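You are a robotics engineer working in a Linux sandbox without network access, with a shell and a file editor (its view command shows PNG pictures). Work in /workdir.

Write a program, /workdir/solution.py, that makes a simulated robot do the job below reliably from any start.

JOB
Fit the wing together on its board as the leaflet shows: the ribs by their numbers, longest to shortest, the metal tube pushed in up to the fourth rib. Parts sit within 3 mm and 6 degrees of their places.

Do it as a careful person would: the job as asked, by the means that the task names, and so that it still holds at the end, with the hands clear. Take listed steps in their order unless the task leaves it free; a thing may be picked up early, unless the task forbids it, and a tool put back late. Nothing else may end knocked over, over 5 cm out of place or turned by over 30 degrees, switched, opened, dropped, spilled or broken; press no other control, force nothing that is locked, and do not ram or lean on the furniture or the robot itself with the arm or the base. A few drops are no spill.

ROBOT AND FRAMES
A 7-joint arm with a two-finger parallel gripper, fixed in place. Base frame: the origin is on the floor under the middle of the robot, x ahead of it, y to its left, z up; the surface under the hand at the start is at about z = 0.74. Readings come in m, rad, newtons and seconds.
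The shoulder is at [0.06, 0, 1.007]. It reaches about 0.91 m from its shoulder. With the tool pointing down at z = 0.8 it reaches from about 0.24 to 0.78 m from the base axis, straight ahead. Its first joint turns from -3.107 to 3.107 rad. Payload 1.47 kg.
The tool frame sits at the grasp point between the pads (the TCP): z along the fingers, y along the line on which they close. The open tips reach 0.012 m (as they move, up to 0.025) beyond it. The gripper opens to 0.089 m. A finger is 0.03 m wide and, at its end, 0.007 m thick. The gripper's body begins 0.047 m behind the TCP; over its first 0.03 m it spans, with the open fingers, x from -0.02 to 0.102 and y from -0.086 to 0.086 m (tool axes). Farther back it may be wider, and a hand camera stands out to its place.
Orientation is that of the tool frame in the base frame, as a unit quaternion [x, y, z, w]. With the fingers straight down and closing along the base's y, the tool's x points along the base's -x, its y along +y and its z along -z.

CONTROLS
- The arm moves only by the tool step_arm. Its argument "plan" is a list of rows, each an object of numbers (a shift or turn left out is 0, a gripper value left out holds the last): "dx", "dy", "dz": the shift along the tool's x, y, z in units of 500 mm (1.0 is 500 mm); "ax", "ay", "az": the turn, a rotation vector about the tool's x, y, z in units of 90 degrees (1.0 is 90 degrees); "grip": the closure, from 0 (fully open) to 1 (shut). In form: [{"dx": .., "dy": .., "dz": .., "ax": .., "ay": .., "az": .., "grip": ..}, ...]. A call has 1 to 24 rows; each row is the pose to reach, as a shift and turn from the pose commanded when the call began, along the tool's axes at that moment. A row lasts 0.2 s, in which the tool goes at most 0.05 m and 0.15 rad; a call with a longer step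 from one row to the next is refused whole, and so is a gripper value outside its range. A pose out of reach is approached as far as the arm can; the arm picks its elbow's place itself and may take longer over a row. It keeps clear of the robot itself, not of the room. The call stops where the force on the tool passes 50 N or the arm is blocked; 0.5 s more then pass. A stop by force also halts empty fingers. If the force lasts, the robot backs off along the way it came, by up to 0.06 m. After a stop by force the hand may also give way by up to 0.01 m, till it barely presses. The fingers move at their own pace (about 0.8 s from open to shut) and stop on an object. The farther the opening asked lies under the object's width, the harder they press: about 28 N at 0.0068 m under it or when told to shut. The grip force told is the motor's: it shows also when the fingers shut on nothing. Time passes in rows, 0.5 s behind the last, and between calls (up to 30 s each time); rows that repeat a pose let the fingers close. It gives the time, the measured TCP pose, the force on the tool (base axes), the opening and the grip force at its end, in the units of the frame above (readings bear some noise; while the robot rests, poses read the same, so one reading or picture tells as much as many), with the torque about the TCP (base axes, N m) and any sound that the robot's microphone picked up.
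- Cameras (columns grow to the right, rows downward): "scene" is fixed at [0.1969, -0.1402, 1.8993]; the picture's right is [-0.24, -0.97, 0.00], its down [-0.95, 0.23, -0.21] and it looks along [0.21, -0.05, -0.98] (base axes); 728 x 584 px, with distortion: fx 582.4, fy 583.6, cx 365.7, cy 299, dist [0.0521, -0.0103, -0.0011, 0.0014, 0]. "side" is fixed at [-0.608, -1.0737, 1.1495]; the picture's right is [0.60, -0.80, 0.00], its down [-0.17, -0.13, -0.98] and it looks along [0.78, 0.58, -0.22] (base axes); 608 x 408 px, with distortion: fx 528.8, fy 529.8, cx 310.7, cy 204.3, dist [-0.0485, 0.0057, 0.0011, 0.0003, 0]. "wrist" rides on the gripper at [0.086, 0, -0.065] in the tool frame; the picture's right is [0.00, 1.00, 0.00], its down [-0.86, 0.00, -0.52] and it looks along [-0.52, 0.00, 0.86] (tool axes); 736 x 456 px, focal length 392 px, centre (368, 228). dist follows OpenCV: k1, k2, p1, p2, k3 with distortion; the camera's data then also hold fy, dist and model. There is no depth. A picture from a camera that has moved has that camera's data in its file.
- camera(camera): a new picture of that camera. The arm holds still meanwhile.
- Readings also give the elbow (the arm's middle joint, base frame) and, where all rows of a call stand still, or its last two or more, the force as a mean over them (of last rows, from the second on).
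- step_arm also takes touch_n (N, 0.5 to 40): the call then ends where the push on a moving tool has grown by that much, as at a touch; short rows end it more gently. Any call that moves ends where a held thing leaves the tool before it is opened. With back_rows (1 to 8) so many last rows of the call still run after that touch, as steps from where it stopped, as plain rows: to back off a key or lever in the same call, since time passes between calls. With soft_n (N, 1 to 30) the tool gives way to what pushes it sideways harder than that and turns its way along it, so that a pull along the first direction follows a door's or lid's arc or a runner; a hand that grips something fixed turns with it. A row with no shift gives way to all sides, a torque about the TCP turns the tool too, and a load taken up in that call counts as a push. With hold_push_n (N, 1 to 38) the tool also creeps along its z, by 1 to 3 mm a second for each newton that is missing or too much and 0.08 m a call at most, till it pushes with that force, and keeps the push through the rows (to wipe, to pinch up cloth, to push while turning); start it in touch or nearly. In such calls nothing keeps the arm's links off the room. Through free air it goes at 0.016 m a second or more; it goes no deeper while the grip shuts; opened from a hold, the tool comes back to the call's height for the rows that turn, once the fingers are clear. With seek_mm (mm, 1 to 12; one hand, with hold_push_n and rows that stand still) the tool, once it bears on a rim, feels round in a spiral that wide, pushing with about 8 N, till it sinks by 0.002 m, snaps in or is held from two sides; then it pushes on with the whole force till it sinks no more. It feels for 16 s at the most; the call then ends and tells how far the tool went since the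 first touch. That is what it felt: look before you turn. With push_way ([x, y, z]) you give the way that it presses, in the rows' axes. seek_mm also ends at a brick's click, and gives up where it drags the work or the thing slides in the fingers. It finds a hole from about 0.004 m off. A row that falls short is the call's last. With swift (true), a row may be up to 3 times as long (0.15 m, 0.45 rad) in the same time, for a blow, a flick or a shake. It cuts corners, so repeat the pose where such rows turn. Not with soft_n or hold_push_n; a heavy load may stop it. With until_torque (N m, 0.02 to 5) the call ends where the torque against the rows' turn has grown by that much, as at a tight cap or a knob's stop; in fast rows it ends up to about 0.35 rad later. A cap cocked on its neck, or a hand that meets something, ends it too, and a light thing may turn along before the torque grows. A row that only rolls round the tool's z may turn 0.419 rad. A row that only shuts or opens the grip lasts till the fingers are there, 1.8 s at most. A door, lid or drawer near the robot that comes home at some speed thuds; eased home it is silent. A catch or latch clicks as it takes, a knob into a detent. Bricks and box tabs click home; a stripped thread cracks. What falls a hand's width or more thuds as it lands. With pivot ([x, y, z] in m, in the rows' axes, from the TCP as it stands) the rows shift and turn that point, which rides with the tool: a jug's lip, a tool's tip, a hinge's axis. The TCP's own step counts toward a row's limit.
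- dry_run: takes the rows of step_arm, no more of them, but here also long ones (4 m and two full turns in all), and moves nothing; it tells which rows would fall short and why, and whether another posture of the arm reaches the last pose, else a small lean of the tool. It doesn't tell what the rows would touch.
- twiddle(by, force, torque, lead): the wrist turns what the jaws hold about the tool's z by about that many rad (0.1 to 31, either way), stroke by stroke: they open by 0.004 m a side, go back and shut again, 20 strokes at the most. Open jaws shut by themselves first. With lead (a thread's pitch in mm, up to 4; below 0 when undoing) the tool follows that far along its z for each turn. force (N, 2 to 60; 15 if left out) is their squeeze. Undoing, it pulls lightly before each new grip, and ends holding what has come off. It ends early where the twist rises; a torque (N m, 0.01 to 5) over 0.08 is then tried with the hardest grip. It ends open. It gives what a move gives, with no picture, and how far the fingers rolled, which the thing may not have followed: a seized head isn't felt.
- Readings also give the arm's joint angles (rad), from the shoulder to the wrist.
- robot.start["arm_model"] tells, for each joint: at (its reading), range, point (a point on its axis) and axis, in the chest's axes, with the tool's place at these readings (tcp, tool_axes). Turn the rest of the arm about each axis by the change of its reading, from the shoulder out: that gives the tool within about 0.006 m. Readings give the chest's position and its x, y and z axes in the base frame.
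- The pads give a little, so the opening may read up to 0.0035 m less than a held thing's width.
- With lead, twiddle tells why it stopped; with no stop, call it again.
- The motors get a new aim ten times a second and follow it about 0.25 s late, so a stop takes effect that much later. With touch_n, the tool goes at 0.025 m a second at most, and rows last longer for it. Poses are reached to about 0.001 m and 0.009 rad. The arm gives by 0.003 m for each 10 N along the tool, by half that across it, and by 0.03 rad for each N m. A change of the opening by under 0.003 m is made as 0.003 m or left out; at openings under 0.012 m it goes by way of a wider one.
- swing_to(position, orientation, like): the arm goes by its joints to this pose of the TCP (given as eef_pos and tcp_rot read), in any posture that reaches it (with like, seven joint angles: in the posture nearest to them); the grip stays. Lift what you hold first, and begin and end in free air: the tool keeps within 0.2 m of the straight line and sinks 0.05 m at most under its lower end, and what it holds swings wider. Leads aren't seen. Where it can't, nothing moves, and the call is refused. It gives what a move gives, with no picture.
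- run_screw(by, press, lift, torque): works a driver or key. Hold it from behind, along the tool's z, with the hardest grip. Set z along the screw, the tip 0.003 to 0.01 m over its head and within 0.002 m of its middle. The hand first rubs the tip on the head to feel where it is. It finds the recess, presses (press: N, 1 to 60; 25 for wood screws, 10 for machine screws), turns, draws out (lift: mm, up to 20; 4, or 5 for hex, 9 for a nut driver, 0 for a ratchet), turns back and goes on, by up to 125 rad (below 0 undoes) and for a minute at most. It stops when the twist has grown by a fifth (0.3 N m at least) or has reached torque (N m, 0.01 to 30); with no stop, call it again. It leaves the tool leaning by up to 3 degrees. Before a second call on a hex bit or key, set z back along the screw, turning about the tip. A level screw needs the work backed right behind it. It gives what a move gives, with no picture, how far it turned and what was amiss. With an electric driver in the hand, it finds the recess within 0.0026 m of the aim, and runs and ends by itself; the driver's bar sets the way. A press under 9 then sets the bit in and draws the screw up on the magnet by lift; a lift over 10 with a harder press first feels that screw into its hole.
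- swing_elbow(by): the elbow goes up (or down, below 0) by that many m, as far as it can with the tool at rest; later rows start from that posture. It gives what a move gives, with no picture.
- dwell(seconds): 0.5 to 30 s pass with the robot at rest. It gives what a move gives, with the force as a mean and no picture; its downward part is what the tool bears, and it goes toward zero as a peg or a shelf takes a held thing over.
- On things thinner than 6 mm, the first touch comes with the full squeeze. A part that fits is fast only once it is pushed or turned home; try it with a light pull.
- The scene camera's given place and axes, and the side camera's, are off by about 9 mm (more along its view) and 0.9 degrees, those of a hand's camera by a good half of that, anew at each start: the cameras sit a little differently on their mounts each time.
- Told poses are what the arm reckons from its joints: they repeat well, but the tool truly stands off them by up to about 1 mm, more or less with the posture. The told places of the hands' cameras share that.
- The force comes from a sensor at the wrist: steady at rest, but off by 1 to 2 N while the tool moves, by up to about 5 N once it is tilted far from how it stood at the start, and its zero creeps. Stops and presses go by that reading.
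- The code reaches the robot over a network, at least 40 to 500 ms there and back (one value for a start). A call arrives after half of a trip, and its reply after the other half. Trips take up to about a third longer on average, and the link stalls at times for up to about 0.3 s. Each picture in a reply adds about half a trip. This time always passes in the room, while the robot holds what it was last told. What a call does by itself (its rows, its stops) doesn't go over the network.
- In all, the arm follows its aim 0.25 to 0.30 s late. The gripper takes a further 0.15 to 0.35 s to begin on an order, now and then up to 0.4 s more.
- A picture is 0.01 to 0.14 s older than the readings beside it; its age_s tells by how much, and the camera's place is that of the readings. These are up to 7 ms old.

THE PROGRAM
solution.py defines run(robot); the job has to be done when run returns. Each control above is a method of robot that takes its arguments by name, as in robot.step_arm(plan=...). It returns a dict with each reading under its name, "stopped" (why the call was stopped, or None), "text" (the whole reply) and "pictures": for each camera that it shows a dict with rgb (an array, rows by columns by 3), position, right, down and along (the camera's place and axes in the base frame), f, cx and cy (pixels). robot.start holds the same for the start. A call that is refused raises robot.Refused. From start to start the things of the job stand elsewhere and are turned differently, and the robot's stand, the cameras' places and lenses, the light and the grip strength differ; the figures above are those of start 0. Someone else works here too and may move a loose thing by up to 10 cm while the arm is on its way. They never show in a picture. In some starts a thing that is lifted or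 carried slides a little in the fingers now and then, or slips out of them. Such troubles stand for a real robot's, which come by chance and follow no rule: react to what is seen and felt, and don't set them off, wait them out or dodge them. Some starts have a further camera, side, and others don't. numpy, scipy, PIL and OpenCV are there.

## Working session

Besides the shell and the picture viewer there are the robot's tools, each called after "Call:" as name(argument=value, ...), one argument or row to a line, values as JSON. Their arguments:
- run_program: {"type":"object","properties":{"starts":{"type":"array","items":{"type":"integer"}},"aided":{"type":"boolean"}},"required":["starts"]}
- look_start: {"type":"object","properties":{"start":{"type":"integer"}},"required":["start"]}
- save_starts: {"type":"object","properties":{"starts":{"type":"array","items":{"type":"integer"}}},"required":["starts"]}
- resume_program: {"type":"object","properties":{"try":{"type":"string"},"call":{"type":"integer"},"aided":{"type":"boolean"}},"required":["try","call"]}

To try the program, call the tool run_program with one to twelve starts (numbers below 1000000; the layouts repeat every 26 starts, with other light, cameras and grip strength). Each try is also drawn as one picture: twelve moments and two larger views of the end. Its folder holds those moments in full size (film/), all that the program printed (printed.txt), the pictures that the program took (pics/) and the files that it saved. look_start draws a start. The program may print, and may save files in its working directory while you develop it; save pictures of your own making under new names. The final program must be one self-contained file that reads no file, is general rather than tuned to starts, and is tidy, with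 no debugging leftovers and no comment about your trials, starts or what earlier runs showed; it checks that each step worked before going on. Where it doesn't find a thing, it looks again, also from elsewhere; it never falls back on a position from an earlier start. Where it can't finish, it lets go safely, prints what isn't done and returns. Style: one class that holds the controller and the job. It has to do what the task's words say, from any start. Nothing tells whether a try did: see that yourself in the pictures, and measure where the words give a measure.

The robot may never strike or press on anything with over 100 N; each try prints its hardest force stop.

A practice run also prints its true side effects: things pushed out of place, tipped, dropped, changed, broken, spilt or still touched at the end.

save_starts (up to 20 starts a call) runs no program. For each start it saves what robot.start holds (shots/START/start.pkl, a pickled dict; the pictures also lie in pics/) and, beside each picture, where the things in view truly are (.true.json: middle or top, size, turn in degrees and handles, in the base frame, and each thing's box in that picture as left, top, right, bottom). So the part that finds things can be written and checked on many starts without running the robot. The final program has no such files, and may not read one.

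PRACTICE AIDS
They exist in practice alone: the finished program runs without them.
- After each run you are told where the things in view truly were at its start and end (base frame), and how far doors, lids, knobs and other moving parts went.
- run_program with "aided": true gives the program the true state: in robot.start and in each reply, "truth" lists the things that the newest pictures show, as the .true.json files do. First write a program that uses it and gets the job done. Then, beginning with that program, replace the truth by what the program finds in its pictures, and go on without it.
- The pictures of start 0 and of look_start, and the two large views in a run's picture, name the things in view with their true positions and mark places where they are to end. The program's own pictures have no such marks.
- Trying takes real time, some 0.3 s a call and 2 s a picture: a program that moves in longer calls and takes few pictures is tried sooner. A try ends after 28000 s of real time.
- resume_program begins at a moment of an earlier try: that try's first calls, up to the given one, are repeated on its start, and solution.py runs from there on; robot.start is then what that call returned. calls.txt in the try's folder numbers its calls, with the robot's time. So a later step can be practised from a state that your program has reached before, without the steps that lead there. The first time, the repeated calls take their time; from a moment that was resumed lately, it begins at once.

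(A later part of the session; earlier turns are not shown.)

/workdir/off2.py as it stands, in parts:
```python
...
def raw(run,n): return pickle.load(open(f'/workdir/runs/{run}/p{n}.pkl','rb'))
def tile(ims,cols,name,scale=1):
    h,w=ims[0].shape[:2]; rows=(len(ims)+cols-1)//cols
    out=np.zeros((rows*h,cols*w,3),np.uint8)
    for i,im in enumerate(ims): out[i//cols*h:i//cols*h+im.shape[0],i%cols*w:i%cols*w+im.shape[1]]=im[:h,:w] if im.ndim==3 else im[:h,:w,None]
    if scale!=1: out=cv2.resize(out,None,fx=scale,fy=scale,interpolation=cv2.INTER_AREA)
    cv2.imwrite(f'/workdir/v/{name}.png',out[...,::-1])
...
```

Call:
run_program(
  starts=[114,123,124,125,126,127,128,129,130,131,132,133],
)

```text
start 114: the program ran to its end; ended at 843 s after 583 calls; force stops 0; side effects: none; picture: runs/037_start114/film.png
truly, at the start (base frame, m): main spar middle [0.437, -0.406, 0.759], turned 0.0 degrees; rear spar middle [0.437, -0.438, 0.758], turned 0.0 degrees; leading edge middle [0.49, -0.66, 0.747], turned 167.0 degrees; trailing edge middle [0.436, -0.541, 0.756], turned 0.0 degrees; carbon spar middle [0.436, -0.469, 0.756], turned 0.0 degrees; joiner tube middle [0.435, -0.582, 0.756], turned 0.0 degrees; plywood rib middle [0.409, 0.288, 0.757], turned -87.0 degrees; plywood rib middle [0.413, 0.21, 0.757], turned -87.0 degrees; plywood rib middle [0.406, 0.34, 0.756], turned -87.0 degrees; plywood rib middle [0.416, 0.158, 0.756], turned -87.0 degrees; plywood rib middle [0.41, 0.262, 0.756], turned -87.0 degrees; plywood rib middle [0.407, 0.314, 0.755], turned -87.0 degrees; plywood rib middle [0.414, 0.184, 0.755], turned -87.0 degrees; plywood rib middle [0.411, 0.236, 0.754], turned -87.0 degrees; wing tip block middle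 [0.541, 0.339, 0.748], turned -13.0 degrees; building board middle [0.425, -0.15, 0.753], turned -90.0 degrees
truly, at the end (base frame, m): main spar middle [0.465, -0.147, 0.767], turned -90.0 degrees; rear spar middle [0.397, -0.147, 0.766], turned -87.0 degrees; leading edge middle [0.507, -0.146, 0.767], turned -92.0 degrees; trailing edge middle [0.355, -0.146, 0.764], turned -84.0 degrees; carbon spar middle [0.485, -0.146, 0.777], turned -90.0 degrees; joiner tube middle [0.438, -0.037, 0.772], turned -90.0 degrees; plywood rib middle [0.43, 0.008, 0.773], turned -90.0 degrees; plywood rib middle [0.431, -0.036, 0.773], turned -90.0 degrees; plywood rib middle [0.432, -0.08, 0.772], turned -90.0 degrees; plywood rib middle [0.434, -0.124, 0.772], turned -90.0 degrees; plywood rib middle [0.435, -0.168, 0.772], turned -90.0 degrees; plywood rib middle [0.437, -0.212, 0.771], turned -90.0 degrees; plywood rib middle [0.438, -0.256, 0.771], turned -90.0 degrees; plywood rib middle [0.439, -0.3, 0.77], turned -90.0 degrees; wing tip block middle [0.439, -0.317, 0.768], turned -89.0 degrees; building board middle [0.425, -0.15, 0.753], turned -90.0 degrees
tip block: it slipped out of the fingers
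The wing is assembled.

start 123: the program ran to its end; ended at 854 s after 516 calls; force stops 0; side effects: none; picture: runs/037_start123/film.png
truly, at the start (base frame, m): main spar middle [0.443, -0.315, 0.759], turned 3.0 degrees; rear spar middle [0.413, -0.606, 0.746], turned 152.0 degrees; leading edge middle [0.447, -0.41, 0.759], turned 3.0 degrees; trailing edge middle [0.449, -0.45, 0.756], turned 3.0 degrees; carbon spar middle [0.445, -0.378, 0.756], turned 3.0 degrees; joiner tube middle [0.45, -0.49, 0.756], turned 3.0 degrees; plywood rib middle [0.422, 0.378, 0.757], turned -80.0 degrees; plywood rib middle [0.435, 0.301, 0.757], turned -80.0 degrees; plywood rib middle [0.412, 0.429, 0.756], turned -80.0 degrees; plywood rib middle [0.444, 0.25, 0.756], turned -80.0 degrees; plywood rib middle [0.426, 0.352, 0.756], turned -80.0 degrees; plywood rib middle [0.417, 0.404, 0.755], turned -80.0 degrees; plywood rib middle [0.44, 0.276, 0.755], turned -80.0 degrees; plywood rib middle [0.431, 0.327, 0.754], turned -80.0 degrees; wing tip block middle [0.278, 0.26, 0.748], turned -154.0 degrees; rib rack middle [0.428, 0.34, 0.745], turned -80.0 degrees
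truly, at the end (base frame, m): main spar middle [0.465, -0.047, 0.767], turned -90.0 degrees; rear spar middle [0.397, -0.047, 0.766], turned -87.0 degrees; leading edge middle [0.508, -0.045, 0.767], turned -92.0 degrees; trailing edge middle [0.355, -0.045, 0.764], turned -84.0 degrees; carbon spar middle [0.485, -0.046, 0.777], turned -90.0 degrees; joiner tube middle [0.438, 0.063, 0.772], turned -90.0 degrees; plywood rib middle [0.43, 0.108, 0.773], turned -90.0 degrees; plywood rib middle [0.431, 0.064, 0.773], turned -90.0 degrees; plywood rib middle [0.432, 0.02, 0.772], turned -90.0 degrees; plywood rib middle [0.434, -0.024, 0.772], turned -90.0 degrees; plywood rib middle [0.435, -0.068, 0.772], turned -90.0 degrees; plywood rib middle [0.436, -0.112, 0.771], turned -90.0 degrees; plywood rib middle [0.438, -0.156, 0.771], turned -90.0 degrees; plywood rib middle [0.439, -0.2, 0.77], turned -90.0 degrees; wing tip block middle [0.439, -0.217, 0.768], turned -90.0 degrees; building board middle [0.425, -0.05, 0.753], turned -90.0 degrees
The wing is assembled.

start 124: the program ran to its end; ended at 1762 s after 1105 calls; force stops 0; side effects: none; picture: runs/037_start124/film.png
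truly, at the start (base frame, m): main spar middle [0.496, 0.46, 0.747], turned 137.0 degrees; rear spar middle [0.827, 0.07, 0.746], turned 40.0 degrees; leading edge middle [0.624, 0.136, 0.759], turned 42.0 degrees; trailing edge middle [0.651, 0.106, 0.756], turned 42.0 degrees; carbon spar middle [0.603, 0.16, 0.756], turned 42.0 degrees; joiner tube middle [0.678, 0.076, 0.756], turned 42.0 degrees; plywood rib middle [0.109, 0.693, 0.757], turned -34.0 degrees; plywood rib middle [0.174, 0.65, 0.757], turned -34.0 degrees; plywood rib middle [0.066, 0.721, 0.756], turned -34.0 degrees; plywood rib middle [0.217, 0.621, 0.756], turned -34.0 degrees; plywood rib middle [0.131, 0.678, 0.756], turned -34.0 degrees; plywood rib middle [0.088, 0.707, 0.755], turned -34.0 degrees; plywood rib middle [0.196, 0.635, 0.755], turned -34.0 degrees; plywood rib middle [0.153, 0.664, 0.754], turned -34.0 degrees; wing tip block middle [0.068, 0.53, 0.748], turned -160.0 degrees; rib rack middle [0.142, 0.671, 0.745], turned -34.0 degrees
truly, at the end (base frame, m): main spar middle [0.397, 0.402, 0.767], turned -45.0 degrees; rear spar middle [0.349, 0.354, 0.766], turned -42.0 degrees; leading edge middle [0.426, 0.434, 0.767], turned -47.0 degrees; trailing edge middle [0.318, 0.325, 0.764], turned -39.0 degrees; carbon spar middle [0.41, 0.417, 0.777], turned -45.0 degrees; joiner tube middle [0.3, 0.46, 0.772], turned -45.0 degrees; plywood rib middle [0.262, 0.487, 0.773], turned -45.0 degrees; plywood rib middle [0.294, 0.457, 0.773], turned -45.0 degrees; plywood rib middle [0.327, 0.426, 0.772], turned -45.0 degrees; plywood rib middle [0.359, 0.396, 0.772], turned -45.0 degrees; plywood rib middle [0.391, 0.366, 0.772], turned -45.0 degrees; plywood rib middle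 [0.423, 0.336, 0.771], turned -45.0 degrees; plywood rib middle [0.455, 0.306, 0.771], turned -45.0 degrees; plywood rib middle [0.487, 0.276, 0.77], turned -45.0 degrees; wing tip block middle [0.499, 0.263, 0.768], turned -45.0 degrees; building board middle [0.371, 0.371, 0.753], turned -45.0 degrees
main spar: it does not sit in its place
main spar: it does not sit in its place
main spar: it does not sit in its place
main spar: it does not sit in its place
main spar: it does not sit in its place
main spar: it does not sit in its place
main spar: it does not sit in its place
main spar: it does not sit in its place
main spar: it slipped out of the fingers
The wing is assembled.

start 125: the program ran to its end; ended at 2719 s after 1471 calls; force stops 0; side effects: none; picture: runs/037_start125/film.png
truly, at the start (base frame, m): main spar middle [0.633, 0.126, 0.759], turned 40.0 degrees; rear spar middle [0.654, 0.102, 0.758], turned 40.0 degrees; leading edge middle [0.832, -0.061, 0.747], turned -115.0 degrees; trailing edge middle [0.719, 0.022, 0.756], turned 40.0 degrees; carbon spar middle [0.673, 0.077, 0.756], turned 40.0 degrees; joiner tube middle [0.745, -0.009, 0.756], turned 40.0 degrees; plywood rib middle [0.185, 0.653, 0.757], turned -49.0 degrees; plywood rib middle [0.235, 0.594, 0.757], turned -49.0 degrees; plywood rib middle [0.151, 0.692, 0.756], turned -49.0 degrees; plywood rib middle [0.269, 0.554, 0.756], turned -49.0 degrees; plywood rib middle [0.201, 0.633, 0.756], turned -49.0 degrees; plywood rib middle [0.168, 0.673, 0.755], turned -49.0 degrees; plywood rib middle [0.252, 0.574, 0.755], turned -49.0 degrees; plywood rib middle [0.218, 0.613, 0.754], turned -49.0 degrees; wing tip block middle [0.155, 0.438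, 0.748], turned 158.0 degrees; rib rack middle [0.21, 0.623, 0.745], turned -49.0 degrees
truly, at the end (base frame, m): main spar middle [0.468, 0.331, 0.767], turned -45.0 degrees; rear spar middle [0.42, 0.284, 0.766], turned -42.0 degrees; leading edge middle [0.83, -0.06, 0.747], turned -115.0 degrees; trailing edge middle [0.719, 0.022, 0.756], turned 40.0 degrees; carbon spar middle [0.673, 0.077, 0.756], turned 40.0 degrees; joiner tube middle [0.745, -0.009, 0.756], turned 40.0 degrees; plywood rib middle [0.185, 0.653, 0.757], turned -49.0 degrees; plywood rib middle [0.235, 0.594, 0.757], turned -49.0 degrees; plywood rib middle [0.151, 0.692, 0.756], turned -49.0 degrees; plywood rib middle [0.269, 0.554, 0.756], turned -49.0 degrees; plywood rib middle [0.201, 0.633, 0.756], turned -49.0 degrees; plywood rib middle [0.168, 0.673, 0.755], turned -49.0 degrees; plywood rib middle [0.252, 0.574, 0.755], turned -49.0 degrees; plywood rib middle [0.218, 0.613, 0.754], turned -49.0 degrees; wing tip block middle [0.155, 0.438, 0.748], turned 158.0 degrees; rib rack middle [0.21, 0.623, 0.745], turned -49.0 degrees
main spar: the fingers did not get round it
leading edge: it is nowhere to be seen
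leading edge: it is nowhere to be seen
leading edge: it is nowhere to be seen
leading edge: it is nowhere to be seen
leading edge: it is nowhere to be seen
leading edge: it is nowhere to be seen
leading edge: it is nowhere to be seen
leading edge: it is nowhere to be seen
leading edge: it is nowhere to be seen
leading edge: it is nowhere to be seen
leading edge: it is nowhere to be seen
leading edge: it is nowhere to be seen
leading edge: it is nowhere to be seen
leading edge: it is nowhere to be seen
Stopped: the leading edge could not be fitted.
Not done: leading edge, trailing edge, rib 1, rib 2, rib 3, rib 4, rib 5, rib 6, rib 7, rib 8, carbon spar, tip block, tube

start 126: the program ran to its end; ended at 945 s after 543 calls; force stops 0; side effects: none; picture: runs/037_start126/film.png
truly, at the start (base frame, m): main spar middle [0.676, 0.201, 0.747], turned 47.0 degrees; rear spar middle [0.679, 0.087, 0.758], turned 46.0 degrees; leading edge middle [0.723, 0.043, 0.759], turned 46.0 degrees; trailing edge middle [0.752, 0.015, 0.756], turned 46.0 degrees; carbon spar middle [0.7, 0.065, 0.756], turned 46.0 degrees; joiner tube middle [0.781, -0.014, 0.756], turned 46.0 degrees; plywood rib middle [0.179, 0.606, 0.757], turned -45.0 degrees; plywood rib middle [0.234, 0.551, 0.757], turned -45.0 degrees; plywood rib middle [0.142, 0.643, 0.756], turned -45.0 degrees; plywood rib middle [0.271, 0.515, 0.756], turned -45.0 degrees; plywood rib middle [0.197, 0.588, 0.756], turned -45.0 degrees; plywood rib middle [0.16, 0.625, 0.755], turned -45.0 degrees; plywood rib middle [0.252, 0.533, 0.755], turned -45.0 degrees; plywood rib middle [0.215, 0.57, 0.754], turned -45.0 degrees; wing tip block middle [0.117, 0.44, 0.748], turned -110.0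 degrees; building board middle [0.407, 0.265, 0.753], turned -45.0 degrees
truly, at the end (base frame, m): main spar middle [0.432, 0.296, 0.767], turned -45.0 degrees; rear spar middle [0.385, 0.248, 0.766], turned -42.0 degrees; leading edge middle [0.462, 0.328, 0.767], turned -47.0 degrees; trailing edge middle [0.353, 0.219, 0.764], turned -39.0 degrees; carbon spar middle [0.446, 0.311, 0.777], turned -45.0 degrees; joiner tube middle [0.336, 0.355, 0.772], turned -45.0 degrees; plywood rib middle [0.298, 0.38, 0.773], turned -45.0 degrees; plywood rib middle [0.33, 0.35, 0.773], turned -45.0 degrees; plywood rib middle [0.362, 0.32, 0.772], turned -45.0 degrees; plywood rib middle [0.394, 0.29, 0.772], turned -45.0 degrees; plywood rib middle [0.426, 0.26, 0.772], turned -45.0 degrees; plywood rib middle [0.458, 0.23, 0.771], turned -45.0 degrees; plywood rib middle [0.49, 0.2, 0.771], turned -45.0 degrees; plywood rib middle [0.522, 0.17, 0.77], turned -45.0 degrees; wing tip block middle [0.534, 0.158, 0.768], turned -45.0 degrees; building board middle [0.407, 0.265, 0.753], turned -45.0 degrees
The wing is assembled.

start 127: the program ran to its end; ended at 976 s after 612 calls; force stops 0; side effects: none; picture: runs/037_start127/film.png
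truly, at the start (base frame, m): main spar middle [0.649, 0.175, 0.759], turned 41.0 degrees; rear spar middle [0.67, 0.15, 0.758], turned 41.0 degrees; leading edge middle [0.711, 0.102, 0.759], turned 41.0 degrees; trailing edge middle [0.737, 0.072, 0.756], turned 41.0 degrees; carbon spar middle [0.69, 0.126, 0.756], turned 41.0 degrees; joiner tube middle [0.764, 0.041, 0.756], turned 41.0 degrees; plywood rib middle [0.124, 0.647, 0.757], turned -53.0 degrees; plywood rib middle [0.171, 0.584, 0.757], turned -53.0 degrees; plywood rib middle [0.092, 0.688, 0.756], turned -53.0 degrees; plywood rib middle [0.202, 0.543, 0.756], turned -53.0 degrees; plywood rib middle [0.139, 0.626, 0.756], turned -53.0 degrees; plywood rib middle [0.108, 0.667, 0.755], turned -53.0 degrees; plywood rib middle [0.186, 0.563, 0.755], turned -53.0 degrees; plywood rib middle [0.155, 0.605, 0.754], turned -53.0 degrees; wing tip block middle [0.013, 0.59, 0.748], turned 51.0 degrees; building board middle [0.407, 0.336, 0.753], turned -45.0 degrees
truly, at the end (base frame, m): main spar middle [0.43, 0.364, 0.767], turned -45.0 degrees; rear spar middle [0.383, 0.316, 0.766], turned -42.0 degrees; leading edge middle [0.46, 0.396, 0.767], turned -47.0 degrees; trailing edge middle [0.351, 0.287, 0.764], turned -39.0 degrees; carbon spar middle [0.444, 0.379, 0.777], turned -45.0 degrees; joiner tube middle [0.334, 0.423, 0.772], turned -45.0 degrees; plywood rib middle [0.296, 0.449, 0.773], turned -45.0 degrees; plywood rib middle [0.328, 0.419, 0.773], turned -45.0 degrees; plywood rib middle [0.36, 0.388, 0.772], turned -45.0 degrees; plywood rib middle [0.392, 0.358, 0.772], turned -45.0 degrees; plywood rib middle [0.424, 0.328, 0.772], turned -45.0 degrees; plywood rib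 middle [0.456, 0.298, 0.771], turned -45.0 degrees; plywood rib middle [0.488, 0.268, 0.771], turned -45.0 degrees; plywood rib middle [0.52, 0.238, 0.77], turned -45.0 degrees; wing tip block middle [0.533, 0.226, 0.768], turned -45.0 degrees; building board middle [0.405, 0.333, 0.753], turned -45.0 degrees
trailing edge: it slipped out of the fingers
The wing is assembled.

start 128: the program ran to its end; ended at 905 s after 537 calls; force stops 0; side effects: none; picture: runs/037_start128/film.png
truly, at the start (base frame, m): main spar middle [0.388, -0.294, 0.758], turned 16.0 degrees; rear spar middle [0.427, -0.335, 0.758], turned 9.0 degrees; leading edge middle [0.436, -0.397, 0.759], turned 9.0 degrees; trailing edge middle [0.442, -0.437, 0.756], turned 9.0 degrees; carbon spar middle [0.431, -0.366, 0.756], turned 9.0 degrees; joiner tube middle [0.449, -0.477, 0.756], turned 9.0 degrees; plywood rib middle [0.435, 0.424, 0.757], turned -76.0 degrees; plywood rib middle [0.454, 0.349, 0.757], turned -76.0 degrees; plywood rib middle [0.422, 0.475, 0.756], turned -76.0 degrees; plywood rib middle [0.467, 0.298, 0.756], turned -76.0 degrees; plywood rib middle [0.441, 0.399, 0.756], turned -76.0 degrees; plywood rib middle [0.428, 0.45, 0.755], turned -76.0 degrees; plywood rib middle [0.46, 0.324, 0.755], turned -76.0 degrees; plywood rib middle [0.447, 0.374, 0.754], turned -76.0 degrees; wing tip block middle [0.285, 0.369, 0.748], turned -140.0 degrees; building board middle [0.425, 0.0, 0.753], turned -90.0 degrees
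truly, at the end (base frame, m): main spar middle [0.465, 0.003, 0.767], turned -90.0 degrees; rear spar middle [0.398, 0.003, 0.766], turned -87.0 degrees; leading edge middle [0.508, 0.005, 0.767], turned -92.0 degrees; trailing edge middle [0.355, 0.005, 0.764], turned -84.0 degrees; carbon spar middle [0.485, 0.005, 0.777], turned -90.0 degrees; joiner tube middle [0.438, 0.113, 0.772], turned -90.0 degrees; plywood rib middle [0.43, 0.158, 0.773], turned -90.0 degrees; plywood rib middle [0.431, 0.114, 0.773], turned -90.0 degrees; plywood rib middle [0.432, 0.07, 0.772], turned -90.0 degrees; plywood rib middle [0.434, 0.026, 0.772], turned -90.0 degrees; plywood rib middle [0.435, -0.018, 0.772], turned -90.0 degrees; plywood rib middle [0.437, -0.062, 0.771], turned -90.0 degrees; plywood rib middle [0.438, -0.106, 0.771], turned -90.0 degrees; plywood rib middle [0.439, -0.15, 0.77], turned -90.0 degrees; wing tip block middle [0.439, -0.167, 0.768], turned -90.0 degrees; building board middle [0.425, 0.0, 0.753], turned -90.0 degrees
The wing is assembled.

start 129: the program ran to its end; ended at 956 s after 533 calls; force stops 0; side effects: none; picture: runs/037_start129/film.png
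truly, at the start (base frame, m): main spar middle [0.664, 0.123, 0.759], turned 64.0 degrees; rear spar middle [0.693, 0.109, 0.758], turned 64.0 degrees; leading edge middle [0.749, 0.08, 0.759], turned 64.0 degrees; trailing edge middle [0.785, 0.063, 0.756], turned 64.0 degrees; carbon spar middle [0.72, 0.094, 0.756], turned 64.0 degrees; joiner tube middle [0.821, 0.045, 0.756], turned 64.0 degrees; plywood rib middle [0.223, 0.642, 0.757], turned -58.0 degrees; plywood rib middle [0.264, 0.577, 0.757], turned -58.0 degrees; plywood rib middle [0.195, 0.686, 0.756], turned -58.0 degrees; plywood rib middle [0.292, 0.533, 0.756], turned -58.0 degrees; plywood rib middle [0.236, 0.62, 0.756], turned -58.0 degrees; plywood rib middle [0.209, 0.664, 0.755], turned -58.0 degrees; plywood rib middle [0.278, 0.555, 0.755], turned -58.0 degrees; plywood rib middle [0.25, 0.598, 0.754], turned -58.0 degrees; wing tip block middle [0.129, 0.474, 0.748], turned -34.0 degrees; building board middle [0.442, 0.301, 0.753], turned -45.0 degrees
truly, at the end (base frame, m): main spar middle [0.468, 0.331, 0.767], turned -45.0 degrees; rear spar middle [0.42, 0.283, 0.766], turned -42.0 degrees; leading edge middle [0.497, 0.362, 0.767], turned -47.0 degrees; trailing edge middle [0.388, 0.254, 0.764], turned -39.0 degrees; carbon spar middle [0.481, 0.346, 0.777], turned -45.0 degrees; joiner tube middle [0.371, 0.39, 0.772], turned -45.0 degrees; plywood rib middle [0.333, 0.416, 0.773], turned -45.0 degrees; plywood rib middle [0.365, 0.386, 0.773], turned -45.0 degrees; plywood rib middle [0.397, 0.356, 0.772], turned -45.0 degrees; plywood rib middle [0.43, 0.325, 0.772], turned -45.0 degrees; plywood rib middle [0.462, 0.295, 0.772], turned -45.0 degrees; plywood rib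 middle [0.494, 0.265, 0.771], turned -45.0 degrees; plywood rib middle [0.526, 0.235, 0.771], turned -45.0 degrees; plywood rib middle [0.558, 0.205, 0.77], turned -45.0 degrees; wing tip block middle [0.57, 0.192, 0.768], turned -46.0 degrees; building board middle [0.442, 0.3, 0.753], turned -45.0 degrees
The wing is assembled.

start 130: the program ran to its end; ended at 890 s after 523 calls; force stops 0; side effects: none; picture: runs/037_start130/film.png
truly, at the start (base frame, m): main spar middle [0.426, -0.401, 0.759], turned 3.0 degrees; rear spar middle [0.482, -0.715, 0.746], turned -17.0 degrees; leading edge middle [0.43, -0.496, 0.759], turned 3.0 degrees; trailing edge middle [0.432, -0.536, 0.756], turned 3.0 degrees; carbon spar middle [0.428, -0.464, 0.756], turned 3.0 degrees; joiner tube middle [0.435, -0.577, 0.756], turned 3.0 degrees; plywood rib middle [0.458, 0.239, 0.757], turned -96.0 degrees; plywood rib middle [0.45, 0.162, 0.757], turned -96.0 degrees; plywood rib middle [0.463, 0.291, 0.756], turned -96.0 degrees; plywood rib middle [0.444, 0.11, 0.756], turned -96.0 degrees; plywood rib middle [0.455, 0.213, 0.756], turned -96.0 degrees; plywood rib middle [0.461, 0.265, 0.755], turned -96.0 degrees; plywood rib middle [0.447, 0.136, 0.755], turned -96.0 degrees; plywood rib middle [0.453, 0.187, 0.754], turned -96.0 degrees; wing tip block middle [0.308, 0.217, 0.748], turned 139.0 degrees; rib rack middle [0.454, 0.2, 0.745], turned -96.0 degrees
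truly, at the end (base frame, m): main spar middle [0.465, -0.147, 0.767], turned -90.0 degrees; rear spar middle [0.398, -0.146, 0.766], turned -87.0 degrees; leading edge middle [0.508, -0.145, 0.767], turned -92.0 degrees; trailing edge middle [0.354, -0.145, 0.764], turned -84.0 degrees; carbon spar middle [0.485, -0.146, 0.777], turned -90.0 degrees; joiner tube middle [0.438, -0.037, 0.772], turned -90.0 degrees; plywood rib middle [0.43, 0.008, 0.773], turned -90.0 degrees; plywood rib middle [0.431, -0.036, 0.773], turned -90.0 degrees; plywood rib middle [0.433, -0.079, 0.772], turned -90.0 degrees; plywood rib middle [0.434, -0.124, 0.772], turned -90.0 degrees; plywood rib middle [0.435, -0.168, 0.772], turned -90.0 degrees; plywood rib middle [0.437, -0.211, 0.771], turned -90.0 degrees; plywood rib middle [0.438, -0.255, 0.771], turned -90.0 degrees; plywood rib middle [0.439, -0.3, 0.77], turned -90.0 degrees; wing tip block middle [0.439, -0.317, 0.768], turned -90.0 degrees; building board middle [0.425, -0.15, 0.753], turned -90.0 degrees
The wing is assembled.

start 131: the program ran to its end; ended at 1232 s after 735 calls; force stops 0; side effects: none; picture: runs/037_start131/film.png
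truly, at the start (base frame, m): main spar middle [0.515, -0.296, 0.759], turned 1.0 degrees; rear spar middle [0.526, -0.335, 0.758], turned -5.0 degrees; leading edge middle [0.519, -0.397, 0.759], turned -5.0 degrees; trailing edge middle [0.516, -0.437, 0.756], turned -5.0 degrees; carbon spar middle [0.522, -0.365, 0.756], turned -5.0 degrees; joiner tube middle [0.512, -0.478, 0.756], turned -5.0 degrees; plywood rib middle [0.505, 0.432, 0.757], turned -97.0 degrees; plywood rib middle [0.496, 0.355, 0.757], turned -97.0 degrees; plywood rib middle [0.511, 0.484, 0.756], turned -97.0 degrees; plywood rib middle [0.489, 0.303, 0.756], turned -97.0 degrees; plywood rib middle [0.502, 0.407, 0.756], turned -97.0 degrees; plywood rib middle [0.508, 0.458, 0.755], turned -97.0 degrees; plywood rib middle [0.492, 0.329, 0.755], turned -97.0 degrees; plywood rib middle [0.499, 0.381, 0.754], turned -97.0 degrees; wing tip block middle [0.336, 0.447, 0.748], turned -15.0 degrees; building board middle [0.425, 0.0, 0.753], turned -90.0 degrees
truly, at the end (base frame, m): main spar middle [0.465, 0.003, 0.767], turned -90.0 degrees; rear spar middle [0.398, 0.003, 0.766], turned -87.0 degrees; leading edge middle [0.508, 0.004, 0.767], turned -92.0 degrees; trailing edge middle [0.355, 0.005, 0.764], turned -84.0 degrees; carbon spar middle [0.485, 0.004, 0.777], turned -90.0 degrees; joiner tube middle [0.438, 0.113, 0.772], turned -90.0 degrees; plywood rib middle [0.43, 0.158, 0.773], turned -90.0 degrees; plywood rib middle [0.431, 0.114, 0.773], turned -90.0 degrees; plywood rib middle [0.432, 0.07, 0.772], turned -90.0 degrees; plywood rib middle [0.434, 0.026, 0.772], turned -90.0 degrees; plywood rib middle [0.435, -0.018, 0.772], turned -90.0 degrees; plywood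 rib middle [0.436, -0.062, 0.771], turned -90.0 degrees; plywood rib middle [0.438, -0.106, 0.771], turned -90.0 degrees; plywood rib middle [0.439, -0.15, 0.77], turned -90.0 degrees; wing tip block middle [0.439, -0.167, 0.768], turned -90.0 degrees; building board middle [0.425, 0.0, 0.753], turned -90.0 degrees
rib 6: it slipped out of the fingers
rib 6: it had fallen over and is laid down again
rib 6: it does not sit in its place
tip block: it slipped out of the fingers
The wing is assembled.

start 132: the program ran to its end; ended at 1106 s after 718 calls; force stops 0; side effects: none; picture: runs/037_start132/film.png
truly, at the start (base frame, m): main spar middle [0.63, 0.248, 0.759], turned 46.0 degrees; rear spar middle [0.653, 0.225, 0.758], turned 46.0 degrees; leading edge middle [0.701, 0.009, 0.747], turned -136.0 degrees; trailing edge middle [0.726, 0.153, 0.756], turned 46.0 degrees; carbon spar middle [0.675, 0.203, 0.756], turned 46.0 degrees; joiner tube middle [0.756, 0.125, 0.756], turned 46.0 degrees; plywood rib middle [0.058, 0.679, 0.757], turned -27.0 degrees; plywood rib middle [0.127, 0.643, 0.757], turned -27.0 degrees; plywood rib middle [0.011, 0.702, 0.756], turned -27.0 degrees; plywood rib middle [0.174, 0.62, 0.756], turned -27.0 degrees; plywood rib middle [0.081, 0.667, 0.756], turned -27.0 degrees; plywood rib middle [0.034, 0.69, 0.755], turned -27.0 degrees; plywood rib middle [0.15, 0.632, 0.755], turned -27.0 degrees; plywood rib middle [0.104, 0.655, 0.754], turned -27.0 degrees; wing tip block middle [0.039, 0.52, 0.748], turned -117.0 degrees; strip rest middle [0.692, 0.186, 0.748], turned -44.0 degrees
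truly, at the end (base frame, m): main spar middle [0.397, 0.402, 0.767], turned -45.0 degrees; rear spar middle [0.349, 0.354, 0.766], turned -42.0 degrees; leading edge middle [0.426, 0.434, 0.767], turned -47.0 degrees; trailing edge middle [0.317, 0.325, 0.764], turned -39.0 degrees; carbon spar middle [0.41, 0.417, 0.777], turned -45.0 degrees; joiner tube middle [0.3, 0.46, 0.772], turned -45.0 degrees; plywood rib middle [0.262, 0.486, 0.773], turned -45.0 degrees; plywood rib middle [0.294, 0.456, 0.773], turned -45.0 degrees; plywood rib middle [0.326, 0.426, 0.772], turned -45.0 degrees; plywood rib middle [0.358, 0.396, 0.772], turned -45.0 degrees; plywood rib middle [0.39, 0.366, 0.772], turned -45.0 degrees; plywood rib middle [0.422, 0.336, 0.771], turned -45.0 degrees; plywood rib middle [0.454, 0.305, 0.771], turned -45.0 degrees; plywood rib middle [0.486, 0.275, 0.77], turned -45.0 degrees; wing tip block middle [0.499, 0.263, 0.768], turned -45.0 degrees; building board middle [0.371, 0.371, 0.753], turned -45.0 degrees
rib 7: it slipped out of the fingers
rib 7: it had fallen over and is laid down again
rib 7: it slipped out of the fingers
The wing is assembled.

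start 133: the program ran to its end; ended at 837 s after 540 calls; force stops 0; side effects: none; picture: runs/037_start133/film.png
truly, at the start (base frame, m): main spar middle [0.596, 0.234, 0.759], turned 50.0 degrees; rear spar middle [0.774, -0.032, 0.746], turned -148.0 degrees; leading edge middle [0.669, 0.172, 0.759], turned 50.0 degrees; trailing edge middle [0.7, 0.147, 0.756], turned 50.0 degrees; carbon spar middle [0.644, 0.193, 0.756], turned 50.0 degrees; joiner tube middle [0.731, 0.121, 0.756], turned 50.0 degrees; plywood rib middle [0.152, 0.721, 0.757], turned -68.0 degrees; plywood rib middle [0.181, 0.649, 0.757], turned -68.0 degrees; plywood rib middle [0.133, 0.77, 0.756], turned -68.0 degrees; plywood rib middle [0.2, 0.601, 0.756], turned -68.0 degrees; plywood rib middle [0.162, 0.697, 0.756], turned -68.0 degrees; plywood rib middle [0.143, 0.745, 0.755], turned -68.0 degrees; plywood rib middle [0.191, 0.625, 0.755], turned -68.0 degrees; plywood rib middle [0.171, 0.673, 0.754], turned -68.0 degrees; wing tip block middle [0.09, 0.497, 0.748], turned 163.0 degrees; building board middle [0.371, 0.371, 0.753], turned -45.0 degrees
truly, at the end (base frame, m): main spar middle [0.397, 0.402, 0.767], turned -45.0 degrees; rear spar middle [0.349, 0.354, 0.766], turned -42.0 degrees; leading edge middle [0.426, 0.433, 0.767], turned -47.0 degrees; trailing edge middle [0.318, 0.325, 0.764], turned -39.0 degrees; carbon spar middle [0.41, 0.417, 0.777], turned -45.0 degrees; joiner tube middle [0.301, 0.461, 0.772], turned -45.0 degrees; plywood rib middle [0.262, 0.487, 0.773], turned -45.0 degrees; plywood rib middle [0.295, 0.457, 0.773], turned -45.0 degrees; plywood rib middle [0.326, 0.426, 0.772], turned -45.0 degrees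; plywood rib middle [0.359, 0.396, 0.772], turned -45.0 degrees; plywood rib middle [0.391, 0.366, 0.772], turned -45.0 degrees; plywood rib middle [0.423, 0.336, 0.771], turned -45.0 degrees; plywood rib middle [0.455, 0.306, 0.771], turned -45.0 degrees; plywood rib middle [0.487, 0.275, 0.77], turned -45.0 degrees; wing tip block middle [0.499, 0.263, 0.768], turned -45.0 degrees; building board middle [0.371, 0.371, 0.753], turned -45.0 degrees
The wing is assembled.
```

```bash
cd /workdir && grep -h "leaflet" runs/037_*/log.txt | cut -c1-100; for s in 124 125; do echo "--- $s"; grep "#pic\|^\[" runs/037_start$s/log.txt | sed 's/ e\[.*//' | tr '\n' ' ' | sed 's/  */ /g; s/ \[\([0-9]*\)\] /\n[\1] /g' | sed -n 1,42p | cut -c1-200; done
```

```text
[56] leaflet [-30. 160. -20.] ypr[-6.  0.  0.]
[68] leaflet [ 50. 240. -20.] ypr[4. 0. 0.]
[55] leaflet [ 90. 225. -20.] ypr[-10.   0.   0.]
[64] leaflet [-70. 200. -20.] ypr[8. 0. 0.]
[65] leaflet [-20. 170. -20.] ypr[-6.  0.  0.]
[60] leaflet [ 20. 205. -20.] ypr[2. 0. 0.]
[70] leaflet [-130.  215.  -20.] ypr[-14.   0.   0.]
[70] leaflet [-10. 155. -20.] ypr[-4.  0.  0.]
[70] leaflet [ 50. 255. -20.] ypr[-6.  0.  0.]
[69] leaflet [-80. 260. -20.] ypr[-10.   0.   0.]
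[60] leaflet [-60. 250. -20.] ypr[12.  0.  0.]
[56] leaflet [-120.  250.  -20.] ypr[-10.   0.   0.]
--- 124
[0] ===== main spar #pic 1 #pic 2 #pic 3 #pic 4 #pic 5 #pic 6 #pic 7 #pic 8
[47] calibrated [-1.92 0.45 1.49 8.81 3.97 -9.09 -1.39 1.67 -0.21 -0.05] 5604 #pic 9
[55] leaflet [ 90. 225. -20.] ypr[-10. 0. 0.] #pic 10
[61] guesses [(0.96, array([822., 70.])), (1.85, array([453., 509.]))] #pic 11
[68] measured main spar 0 [452.5 501. 741.4] ypr[136.9 -0.2 1.4] 0.74 True
[68] grip 0.0 [ 0. 0. 28.6] ypr[ 0. 0. 180.] [452.6 501.1 769.9] ypr[136.9 0. 180. ] 4.0 #pic 12
[76] hover [ 0. 0.7 -0. -0. -0. 2. ] 235 #pic 13
[91] board [ 0.01 -0.04 -0.18 -0.03 0.11 0.24] 404
[91] in hand [ 0. -0.02 0. -0. -0. -1.89] 55
[95] lowered [ 0.4 -0. -3.5 2.2 -8.4 0.7]
[100] lowered [ 0.1 -0.4 -3.6 1.6 0.5 0.7]
[104] lowered [ 0.3 -0. -3.5 1.6 0.5 0.7]
[109] lowered [-0. -0.3 -3.6 1.6 0.5 0.7]
[113] lowered [-0.2 -0.4 -3.7 1.6 0.5 0.7]
[118] lowered [-0.2 -0.4 -3.6 1.6 0.5 0.7]
[122] lowered [-0.6 0.1 -3.7 1.6 0.5 -1.9]
[126] lowered [-1.2 -0.5 -3.5 3.4 -0.3 0.7]
[131] lowered [-0.4 -0.4 -3.5 1.6 0.5 0.7]
[135] lowered [-0.8 -0. -3.5 1.6 0.5 0.7]
[140] lowered [-0.6 -0.5 -3.6 1.6 0.5 0.7] #pic 14
[149] board [ 0.18 0.16 0.17 -0.06 -0.09 -0.25] 1079
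[149] inspected main spar [ 0. -0.1 3.2 26.3 -0. -3140.7] 176 336.2 #pic 15
[153] board [ 0.02 -0.19 0.15 -0.03 -0.13 -0.26] 1226
[153] inspected main spar [ 0. -0. 3.2 -0. -15.4 -0.3] 173 5.8
[153] TROUBLE main spar it does not sit in its place
[156] ===== main spar #pic 16
[161] guesses [(0.67, array([359., 441.])), (1.68, array([631., 138.])), (1.42, array([613., 75.])), (0.59, array([687., 155.]))] #pic 17 #pic 18
[176] identified main spar 0 [384.1 415. 763.5] ypr[135.1 1.1 0.1] 0.73
[176] grip 0.0 [ 0. 0. 28.6] ypr[ 0. 0. 180.] [383.7 415.4 792. ] ypr[135.1 1.1 180. ] 4.0 #pic 19
[188] hover [-0. -0.3 0. 0. 0. -0.5] 198 #pic 20
[201] board [-0.55 0.02 -0.14 -0.07 0.14 0.25] 402
[201] in hand [ 0. -0.07 0. 0. -0. -1.79] 62
[205] lowered [-0. 0.2 -3.3 -2.2 -3.4 -4.1]
[210] lowered [-0.2 0.1 -3.1 -1.1 -6.1 -4.1]
[214] lowered [-0. -0.2 -3.2 -0.7 0.3 -2.2]
[219] lowered [ 0.2 -0.3 -3.2 0.4 -2.4 0.4]
[223] lowered [ 0.4 -0.3 -3.2 0.4 -2.4 -2.2]
[227] lowered [-0. -0.3 -3.1 0.4 -2.4 0.4]
[232] lowered [ 0.5 0. -3.2 -2.2 -3.4 2.2]
[236] lowered [-0. -0.3 -3.3 0.4 -2.4 -2.2]
[240] lowered [-0.7 0.1 -3.1 0.4 -2.4 -2.2]
[245] lowered [-0.2 -0.1 -3. 0.4 -2.4 -2.2]
--- 125
[0] ===== main spar #pic 1 #pic 2 #pic 3 #pic 4 #pic 5 #pic 6 #pic 7 #pic 8
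[55] calibrated [-4.63 1.27 -3.72 -1.12 -1.74 -0.18 -6.35 -1.41 -0.17 -0.08] 4759 #pic 9
[64] leaflet [-70. 200. -20.] ypr[8. 0. 0.] #pic 10
[72] guesses [(1.84, array([828., -61.])), (1.75, array([637., 131.])), (0.69, array([651., 101.]))] #pic 11
[79] measured main spar 0 [829.8 -59.2 739.8] ypr[-114.6 -0.1 0.2] 0.88 True
[79] grip 3.56 [103. 0. 28.6] ypr[ 0. 0. 180.] [ 782.5 -150.8 768.4] ypr[-114.6 0. -168.5] 4.0 #pic 12
[89] hover [-0. -0.3 0. 0. 0. -0.2] 109
[96] TROUBLE main spar the fingers did not get round it
[99] ===== main spar #pic 13
[108] guesses [(1.72, array([830., -60.])), (1.46, array([727., 18.])), (1.46, array([715., 32.])), (0.6, array([605., 64.])), (0.42, array([658., 106.]))] #pic 14 #pic 15
[123] identified leading edge 0 [829.6 -60. 740. ] ypr[-114.6 -0. 0.2] 0.99 #pic 16 #pic 17
[148] identified trailing edge 0 [718.5 22.1 751.8] ypr[40. 0. 1.4] 0.86 #pic 18 #pic 19
[174] identified trailing edge 0 [718.7 22.1 751.7] ypr[40. 0. 1.5] 0.87 #pic 20 #pic 21
[196] identified main spar 90 [598.6 67.7 747.2] ypr[-50. -0.1 0. ] 0.17 #pic 22 #pic 23
[216] identified rear spar 0 [652.7 101.2 751.6] ypr[40. 0. -0.1] 0.83 #pic 24
[230] guesses [(1.97, array([826., -58.])), (1.74, array([636., 130.])), (1.44, array([653., 102.])), (1.46, array([724., 20.])), (0.4, array([601., 65.]))] #pic 25 #pic 26
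[247] identified leading edge 0 [829.7 -60.1 739.7] ypr[-114.6 -0. 0.1] 1.01 #pic 27 #pic 28
[268] identified main spar 0 [632.1 125.7 751.5] ypr[40. 0.1 -0.2] 0.7
[268] grip 0.69 [-103. 0. 28.6] ypr[ 0. 0. 180.] [553.2 59.5 780. ] ypr[ 40. 0. 180.] 4.0 #pic 29
[281] hover [-0. -0.1 0. -0. 0. 0.2] 113 #pic 30 #pic 31
[295] board [ 0.12 0.12 -0.1 -0.01 -0.08 -0.31] 557
[295] in hand [ 0. -0.08 0. -0. 0. 0.59] 48
[299] lowered [ 0. -0.1 -4.8 2.9 0.3 2.1]
[305] lowered [-0.4 -0.2 0.2 1.1 1.1 2.1] #pic 32
[316] board [ 0.07 0.18 -0.12 -0.14 0.09 -0.33] 889
[316] inspected main spar [ 0. 0. -0.1 0. -3. 0.3] 299 0.6
[316] ===== main spar #pic 33
[321] board [ 0. -0. -0.11 -0.15 0.11 0.04] 892
[321] inspected main spar [ 0. 0. -0.1 0. -3.1 0.3] 299 0.6
[321] ===== rear spar #pic 34
[328] guesses [(0.92, array([828., -59.])), (1.73, array([653., 102.]))] #pic 35
[336] measured rear spar 0 [652.7 100.8 752.2] ypr[40. 0. -1.] 0.78 True
[336] grip 0.0 [ 0. 0. 28.1] ypr[ 0. 0. 180.] [652.7 100.9 780.2] ypr[ 40. 0. 180.] 4.0 #pic 36
[343] hover [ 0. 0. -0. 0. 0. 0.3] 184 #pic 37 #pic 38
[357] board [-0.36 -0.26 -0.44 0.06 0.05 0.29] 385
[357] in hand [ 0. -0.06 0. -0. 0. 0.05] 54
[362] lowered [-0.3 -0.3 -0.8 -1.5 0.8 0.7] #pic 39
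[372] board [ 0.5 -0.05 -0. -0.17 0.04 -0.76] 830
[372] inspected rear spar [-0. 0.4 -0. 0. 2.9 -2. ] 278 0.9
[372] ===== leading edge #pic 40
[380] guesses [(1.45, array([715., 19.]))] #pic 41
[389] measured leading edge 0 [715.1 26.9 751.7] ypr[-140. -0. 0.] 0.48 True #pic 42
```

```bash
cd /workdir && python -c "
from off2 import *
ims=[np.array(raw(r,n)['picture']['rgb']) for r,n in (('037_start124',10),('037_start124',11),('037_start124',12),('037_start124',14),('037_start125',10),('037_start125',11),('037_start125',40),('037_start125',34))]
tile(ims,2,'a')"; grep "#pic\|^\[" runs/037_start124/log.txt | sed 's/ e\[.*//' | tr '\n' ' ' | sed 's/  */ /g; s/ \[\([0-9]*\)\] /\n[\1] /g' | grep -v "lowered\|board\|hover\|in hand" | sed -n 14,90p | cut -c1-160
```

```text
[258] inspected main spar [-0. 0.1 2.4 -0. 11.4 0.5] 251 4.3 #pic 22
[262] inspected main spar [ 0. 0.1 2.4 -0. 9.8 0.9] 256 4.0
[262] TROUBLE main spar it does not sit in its place
[265] ===== main spar #pic 23
[270] guesses [(0.69, array([435., 365.])), (1.69, array([632., 136.])), (1.43, array([612., 74.])), (0.59, array([688., 158.]))] #pic 24 #pic 25
[284] identified main spar 0 [396. 403. 762.3] ypr[-44.9 0.6 -0.3] 0.76
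[284] grip 0.0 [ 0. 0. 28.6] ypr[ 0. 0. 180.] [396.1 403. 790.9] ypr[-44.9 0. 180. ] 4.0 #pic 26
[365] inspected main spar [-0. -0.1 2.5 -0. 15.2 -1.3] 248 5.0 #pic 29
[369] inspected main spar [-0. -0.1 2.2 -0. 15. -0.7] 254 4.7
[369] TROUBLE main spar it does not sit in its place
[372] ===== main spar #pic 30
[377] guesses [(0.73, array([432., 366.])), (1.69, array([631., 136.])), (0.55, array([684., 156.]))] #pic 31 #pic 32
[392] identified main spar 0 [395.5 403.4 762.6] ypr[-44.9 0.5 -0.1] 0.76
[392] grip 0.0 [ 0. 0. 28.6] ypr[ 0. 0. 180.] [395.6 403.4 791.1] ypr[-44.9 0. 180. ] 4.0 #pic 33
[472] inspected main spar [ 0. 0.1 2.3 -0. 7.9 2.5] 248 3.6 #pic 36
[476] inspected main spar [ 0. 0.1 2.3 -0. 7.4 2.4] 254 3.5
[476] TROUBLE main spar it does not sit in its place
[479] ===== main spar #pic 37
[484] guesses [(0.69, array([434., 366.])), (1.67, array([631., 137.])), (1.47, array([602., 65.])), (0.61, array([687., 159.]))] #pic 38 #pic 39
[498] identified main spar 0 [396.2 402.8 762.5] ypr[-45. 0.5 -0.3] 0.75
[498] grip 0.0 [ 0. 0. 28.6] ypr[ 0. 0. 180.] [396.3 402.8 791. ] ypr[-45. 0. 180.] 4.0 #pic 40
[578] inspected main spar [ 0. 0.1 2.4 -0. 10.5 0.3] 252 4.1 #pic 43
[583] inspected main spar [-0. 0.1 2.4 -0. 12.4 0.7] 255 4.4
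[583] TROUBLE main spar it does not sit in its place
[585] ===== main spar #pic 44
[591] guesses [(0.7, array([435., 365.])), (1.65, array([630., 138.])), (1.47, array([596., 60.])), (0.61, array([685., 157.]))] #pic 45 #pic 46
[604] identified main spar 0 [395.8 403. 762.8] ypr[-45. 0.6 -0.1] 0.75
[604] grip 0.0 [ 0. 0. 28.6] ypr[ 0. 0. 180.] [395.9 403. 791.3] ypr[-45. 0. 180.] 4.0 #pic 47
[683] inspected main spar [-0. -0. 2.4 -0. 12.3 0. ] 254 4.5 #pic 50
[687] inspected main spar [-0. 0. 2.4 -0. 12.7 0.2] 257 4.5
[687] TROUBLE main spar it does not sit in its place
[690] ===== main spar #pic 51
[695] guesses [(0.67, array([434., 366.])), (1.64, array([631., 137.])), (1.47, array([603., 66.])), (0.59, array([686., 156.]))] #pic 52 #pic 53
[710] identified main spar 0 [395.8 403. 762.4] ypr[-44.8 0.5 -0. ] 0.76
[710] grip 0.0 [ 0. 0. 28.6] ypr[ 0. 0. 180.] [395.8 402.9 790.9] ypr[-44.8 0. 180. ] 4.0 #pic 54
[790] inspected main spar [ 0. -0.1 2.5 -0. 13.8 1.9] 252 4.9 #pic 57
[794] inspected main spar [ 0. -0.1 2.6 -0. 15.4 1.9] 251 5.2
[794] TROUBLE main spar it does not sit in its place
[797] ===== main spar #pic 58
[803] guesses [(0.69, array([434., 366.])), (1.66, array([631., 137.])), (1.45, array([608., 72.])), (0.59, array([687., 158.]))] #pic 59 #pic 60
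[817] identified main spar 0 [395.6 402.8 762.5] ypr[-44.8 0.6 -0.1] 0.75
[817] grip 0.0 [ 0. 0. 28.6] ypr[ 0. 0. 180.] [395.7 402.7 791.1] ypr[-44.8 0. 180. ] 4.0 #pic 61
[898] inspected main spar [-0. 0. 2.3 -0. 11.5 0.5] 253 4.2 #pic 64
[902] inspected main spar [-0. 0.1 2.4 -0. 12.3 0.9] 249 4.4
[902] TROUBLE main spar it does not sit in its place
[904] ===== main spar #pic 65
[910] guesses [(0.72, array([434., 366.])), (1.67, array([631., 137.])), (1.43, array([607., 70.])), (0.6, array([687., 158.]))] #pic 66 #pic 67
[924] identified main spar 0 [395.9 402.8 762.6] ypr[-44.9 0.5 -0.1] 0.76
[924] grip 0.0 [ 0. 0. 28.6] ypr[ 0. 0. 180.] [395.9 402.8 791.1] ypr[-44.9 -0. 180. ] 4.0 #pic 68
[952] TROUBLE main spar it slipped out of the fingers
[955] ===== main spar #pic 70
[962] guesses [(0.69, array([432., 367.])), (1.66, array([631., 137.])), (1.46, array([608., 71.])), (0.61, array([687., 158.]))] #pic 71 #pic 72
[978] identified leading edge 0 [623.9 135.7 751.9] ypr[41.8 -0. -0.4] 0.88 #pic 73 #pic 74
[995] identified trailing edge 0 [621.9 77.5 797.1] ypr[ 41.8 0. -59.9] 0.67 #pic 75 #pic 76
[1012] identified main spar 0 [427.8 371.5 762. ] ypr[134.8 -0.6 0.1] 0.89
[1012] grip 0.0 [ 0. 0. 28.6] ypr[ 0. 0. 180.] [427.8 371.5 790.5] ypr[134.8 0. 180. ] 4.0 #pic 77
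[1050] inspected main spar [ 0. 0.3 -0. 0. -2.9 2.1] 306 0.8
[1050] ===== main spar #pic 80
[1054] inspected main spar [ 0. 0.3 -0. 0. -2.8 2. ] 302 0.8
[1054] ===== rear spar #pic 81
[1061] guesses [(1.95, array([823., 71.]))] #pic 82
[1068] measured rear spar 0 [826.1 70.2 740.5] ypr[40.1 -0. 0.4] 0.99 True
[1068] grip 0.93 [-103. 0. 28.1] ypr[ 0. 0. 180.] [747.3 3.8 768.6] ypr[ 40.1 0. 180. ] 4.0 #pic 83
[1104] inspected rear spar [-0. 0.1 0.2 0. 0.9 -1.8] 278 0.5
[1104] ===== leading edge #pic 86
[1111] guesses [(1.52, array([651., 107.])), (1.75, array([626., 138.]))] #pic 87
[1118] measured leading edge 0 [624.1 136. 751.6] ypr[41.8 0.1 0. ] 0.86 True
[1118] grip 0.0 [ 0. 0. 25.3] ypr[ 0. 0. 180.] [624.1 136.1 776.9] ypr[ 41.8 0. 180. ] 9.0 #pic 88
[1152] inspected leading edge [-0. -0.1 -0.4 -0. 0.9 -1. ] 256 0.6
[1152] ===== trailing edge #pic 92
[1158] guesses [(1.99, array([650., 105.]))] #pic 93
[1166] measured trailing edge 0 [650.7 106.2 751.8] ypr[41.8 0.1 0. ] 0.84 True
[1166] grip 0.0 [ 0. 0. 23.8] ypr[ 0. 0. 180.] [650.7 106.2 775.6] ypr[ 41.8 0. 180. ] 22.0 #pic 94
[1198] inspected trailing edge [-0. -0. -0.5 -0. -0. 0. ] 216 0.5
[1198] ===== rib 1 #pic 98 #pic 99 #pic 100
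[1214] in rack rib 3 [ 65.5 721.1 744. ] ypr[56.4 0. 0. ]
[1214] in rack rib 6 [ 87.2 706.8 744. ] ypr[56.4 0. 0. ]
```

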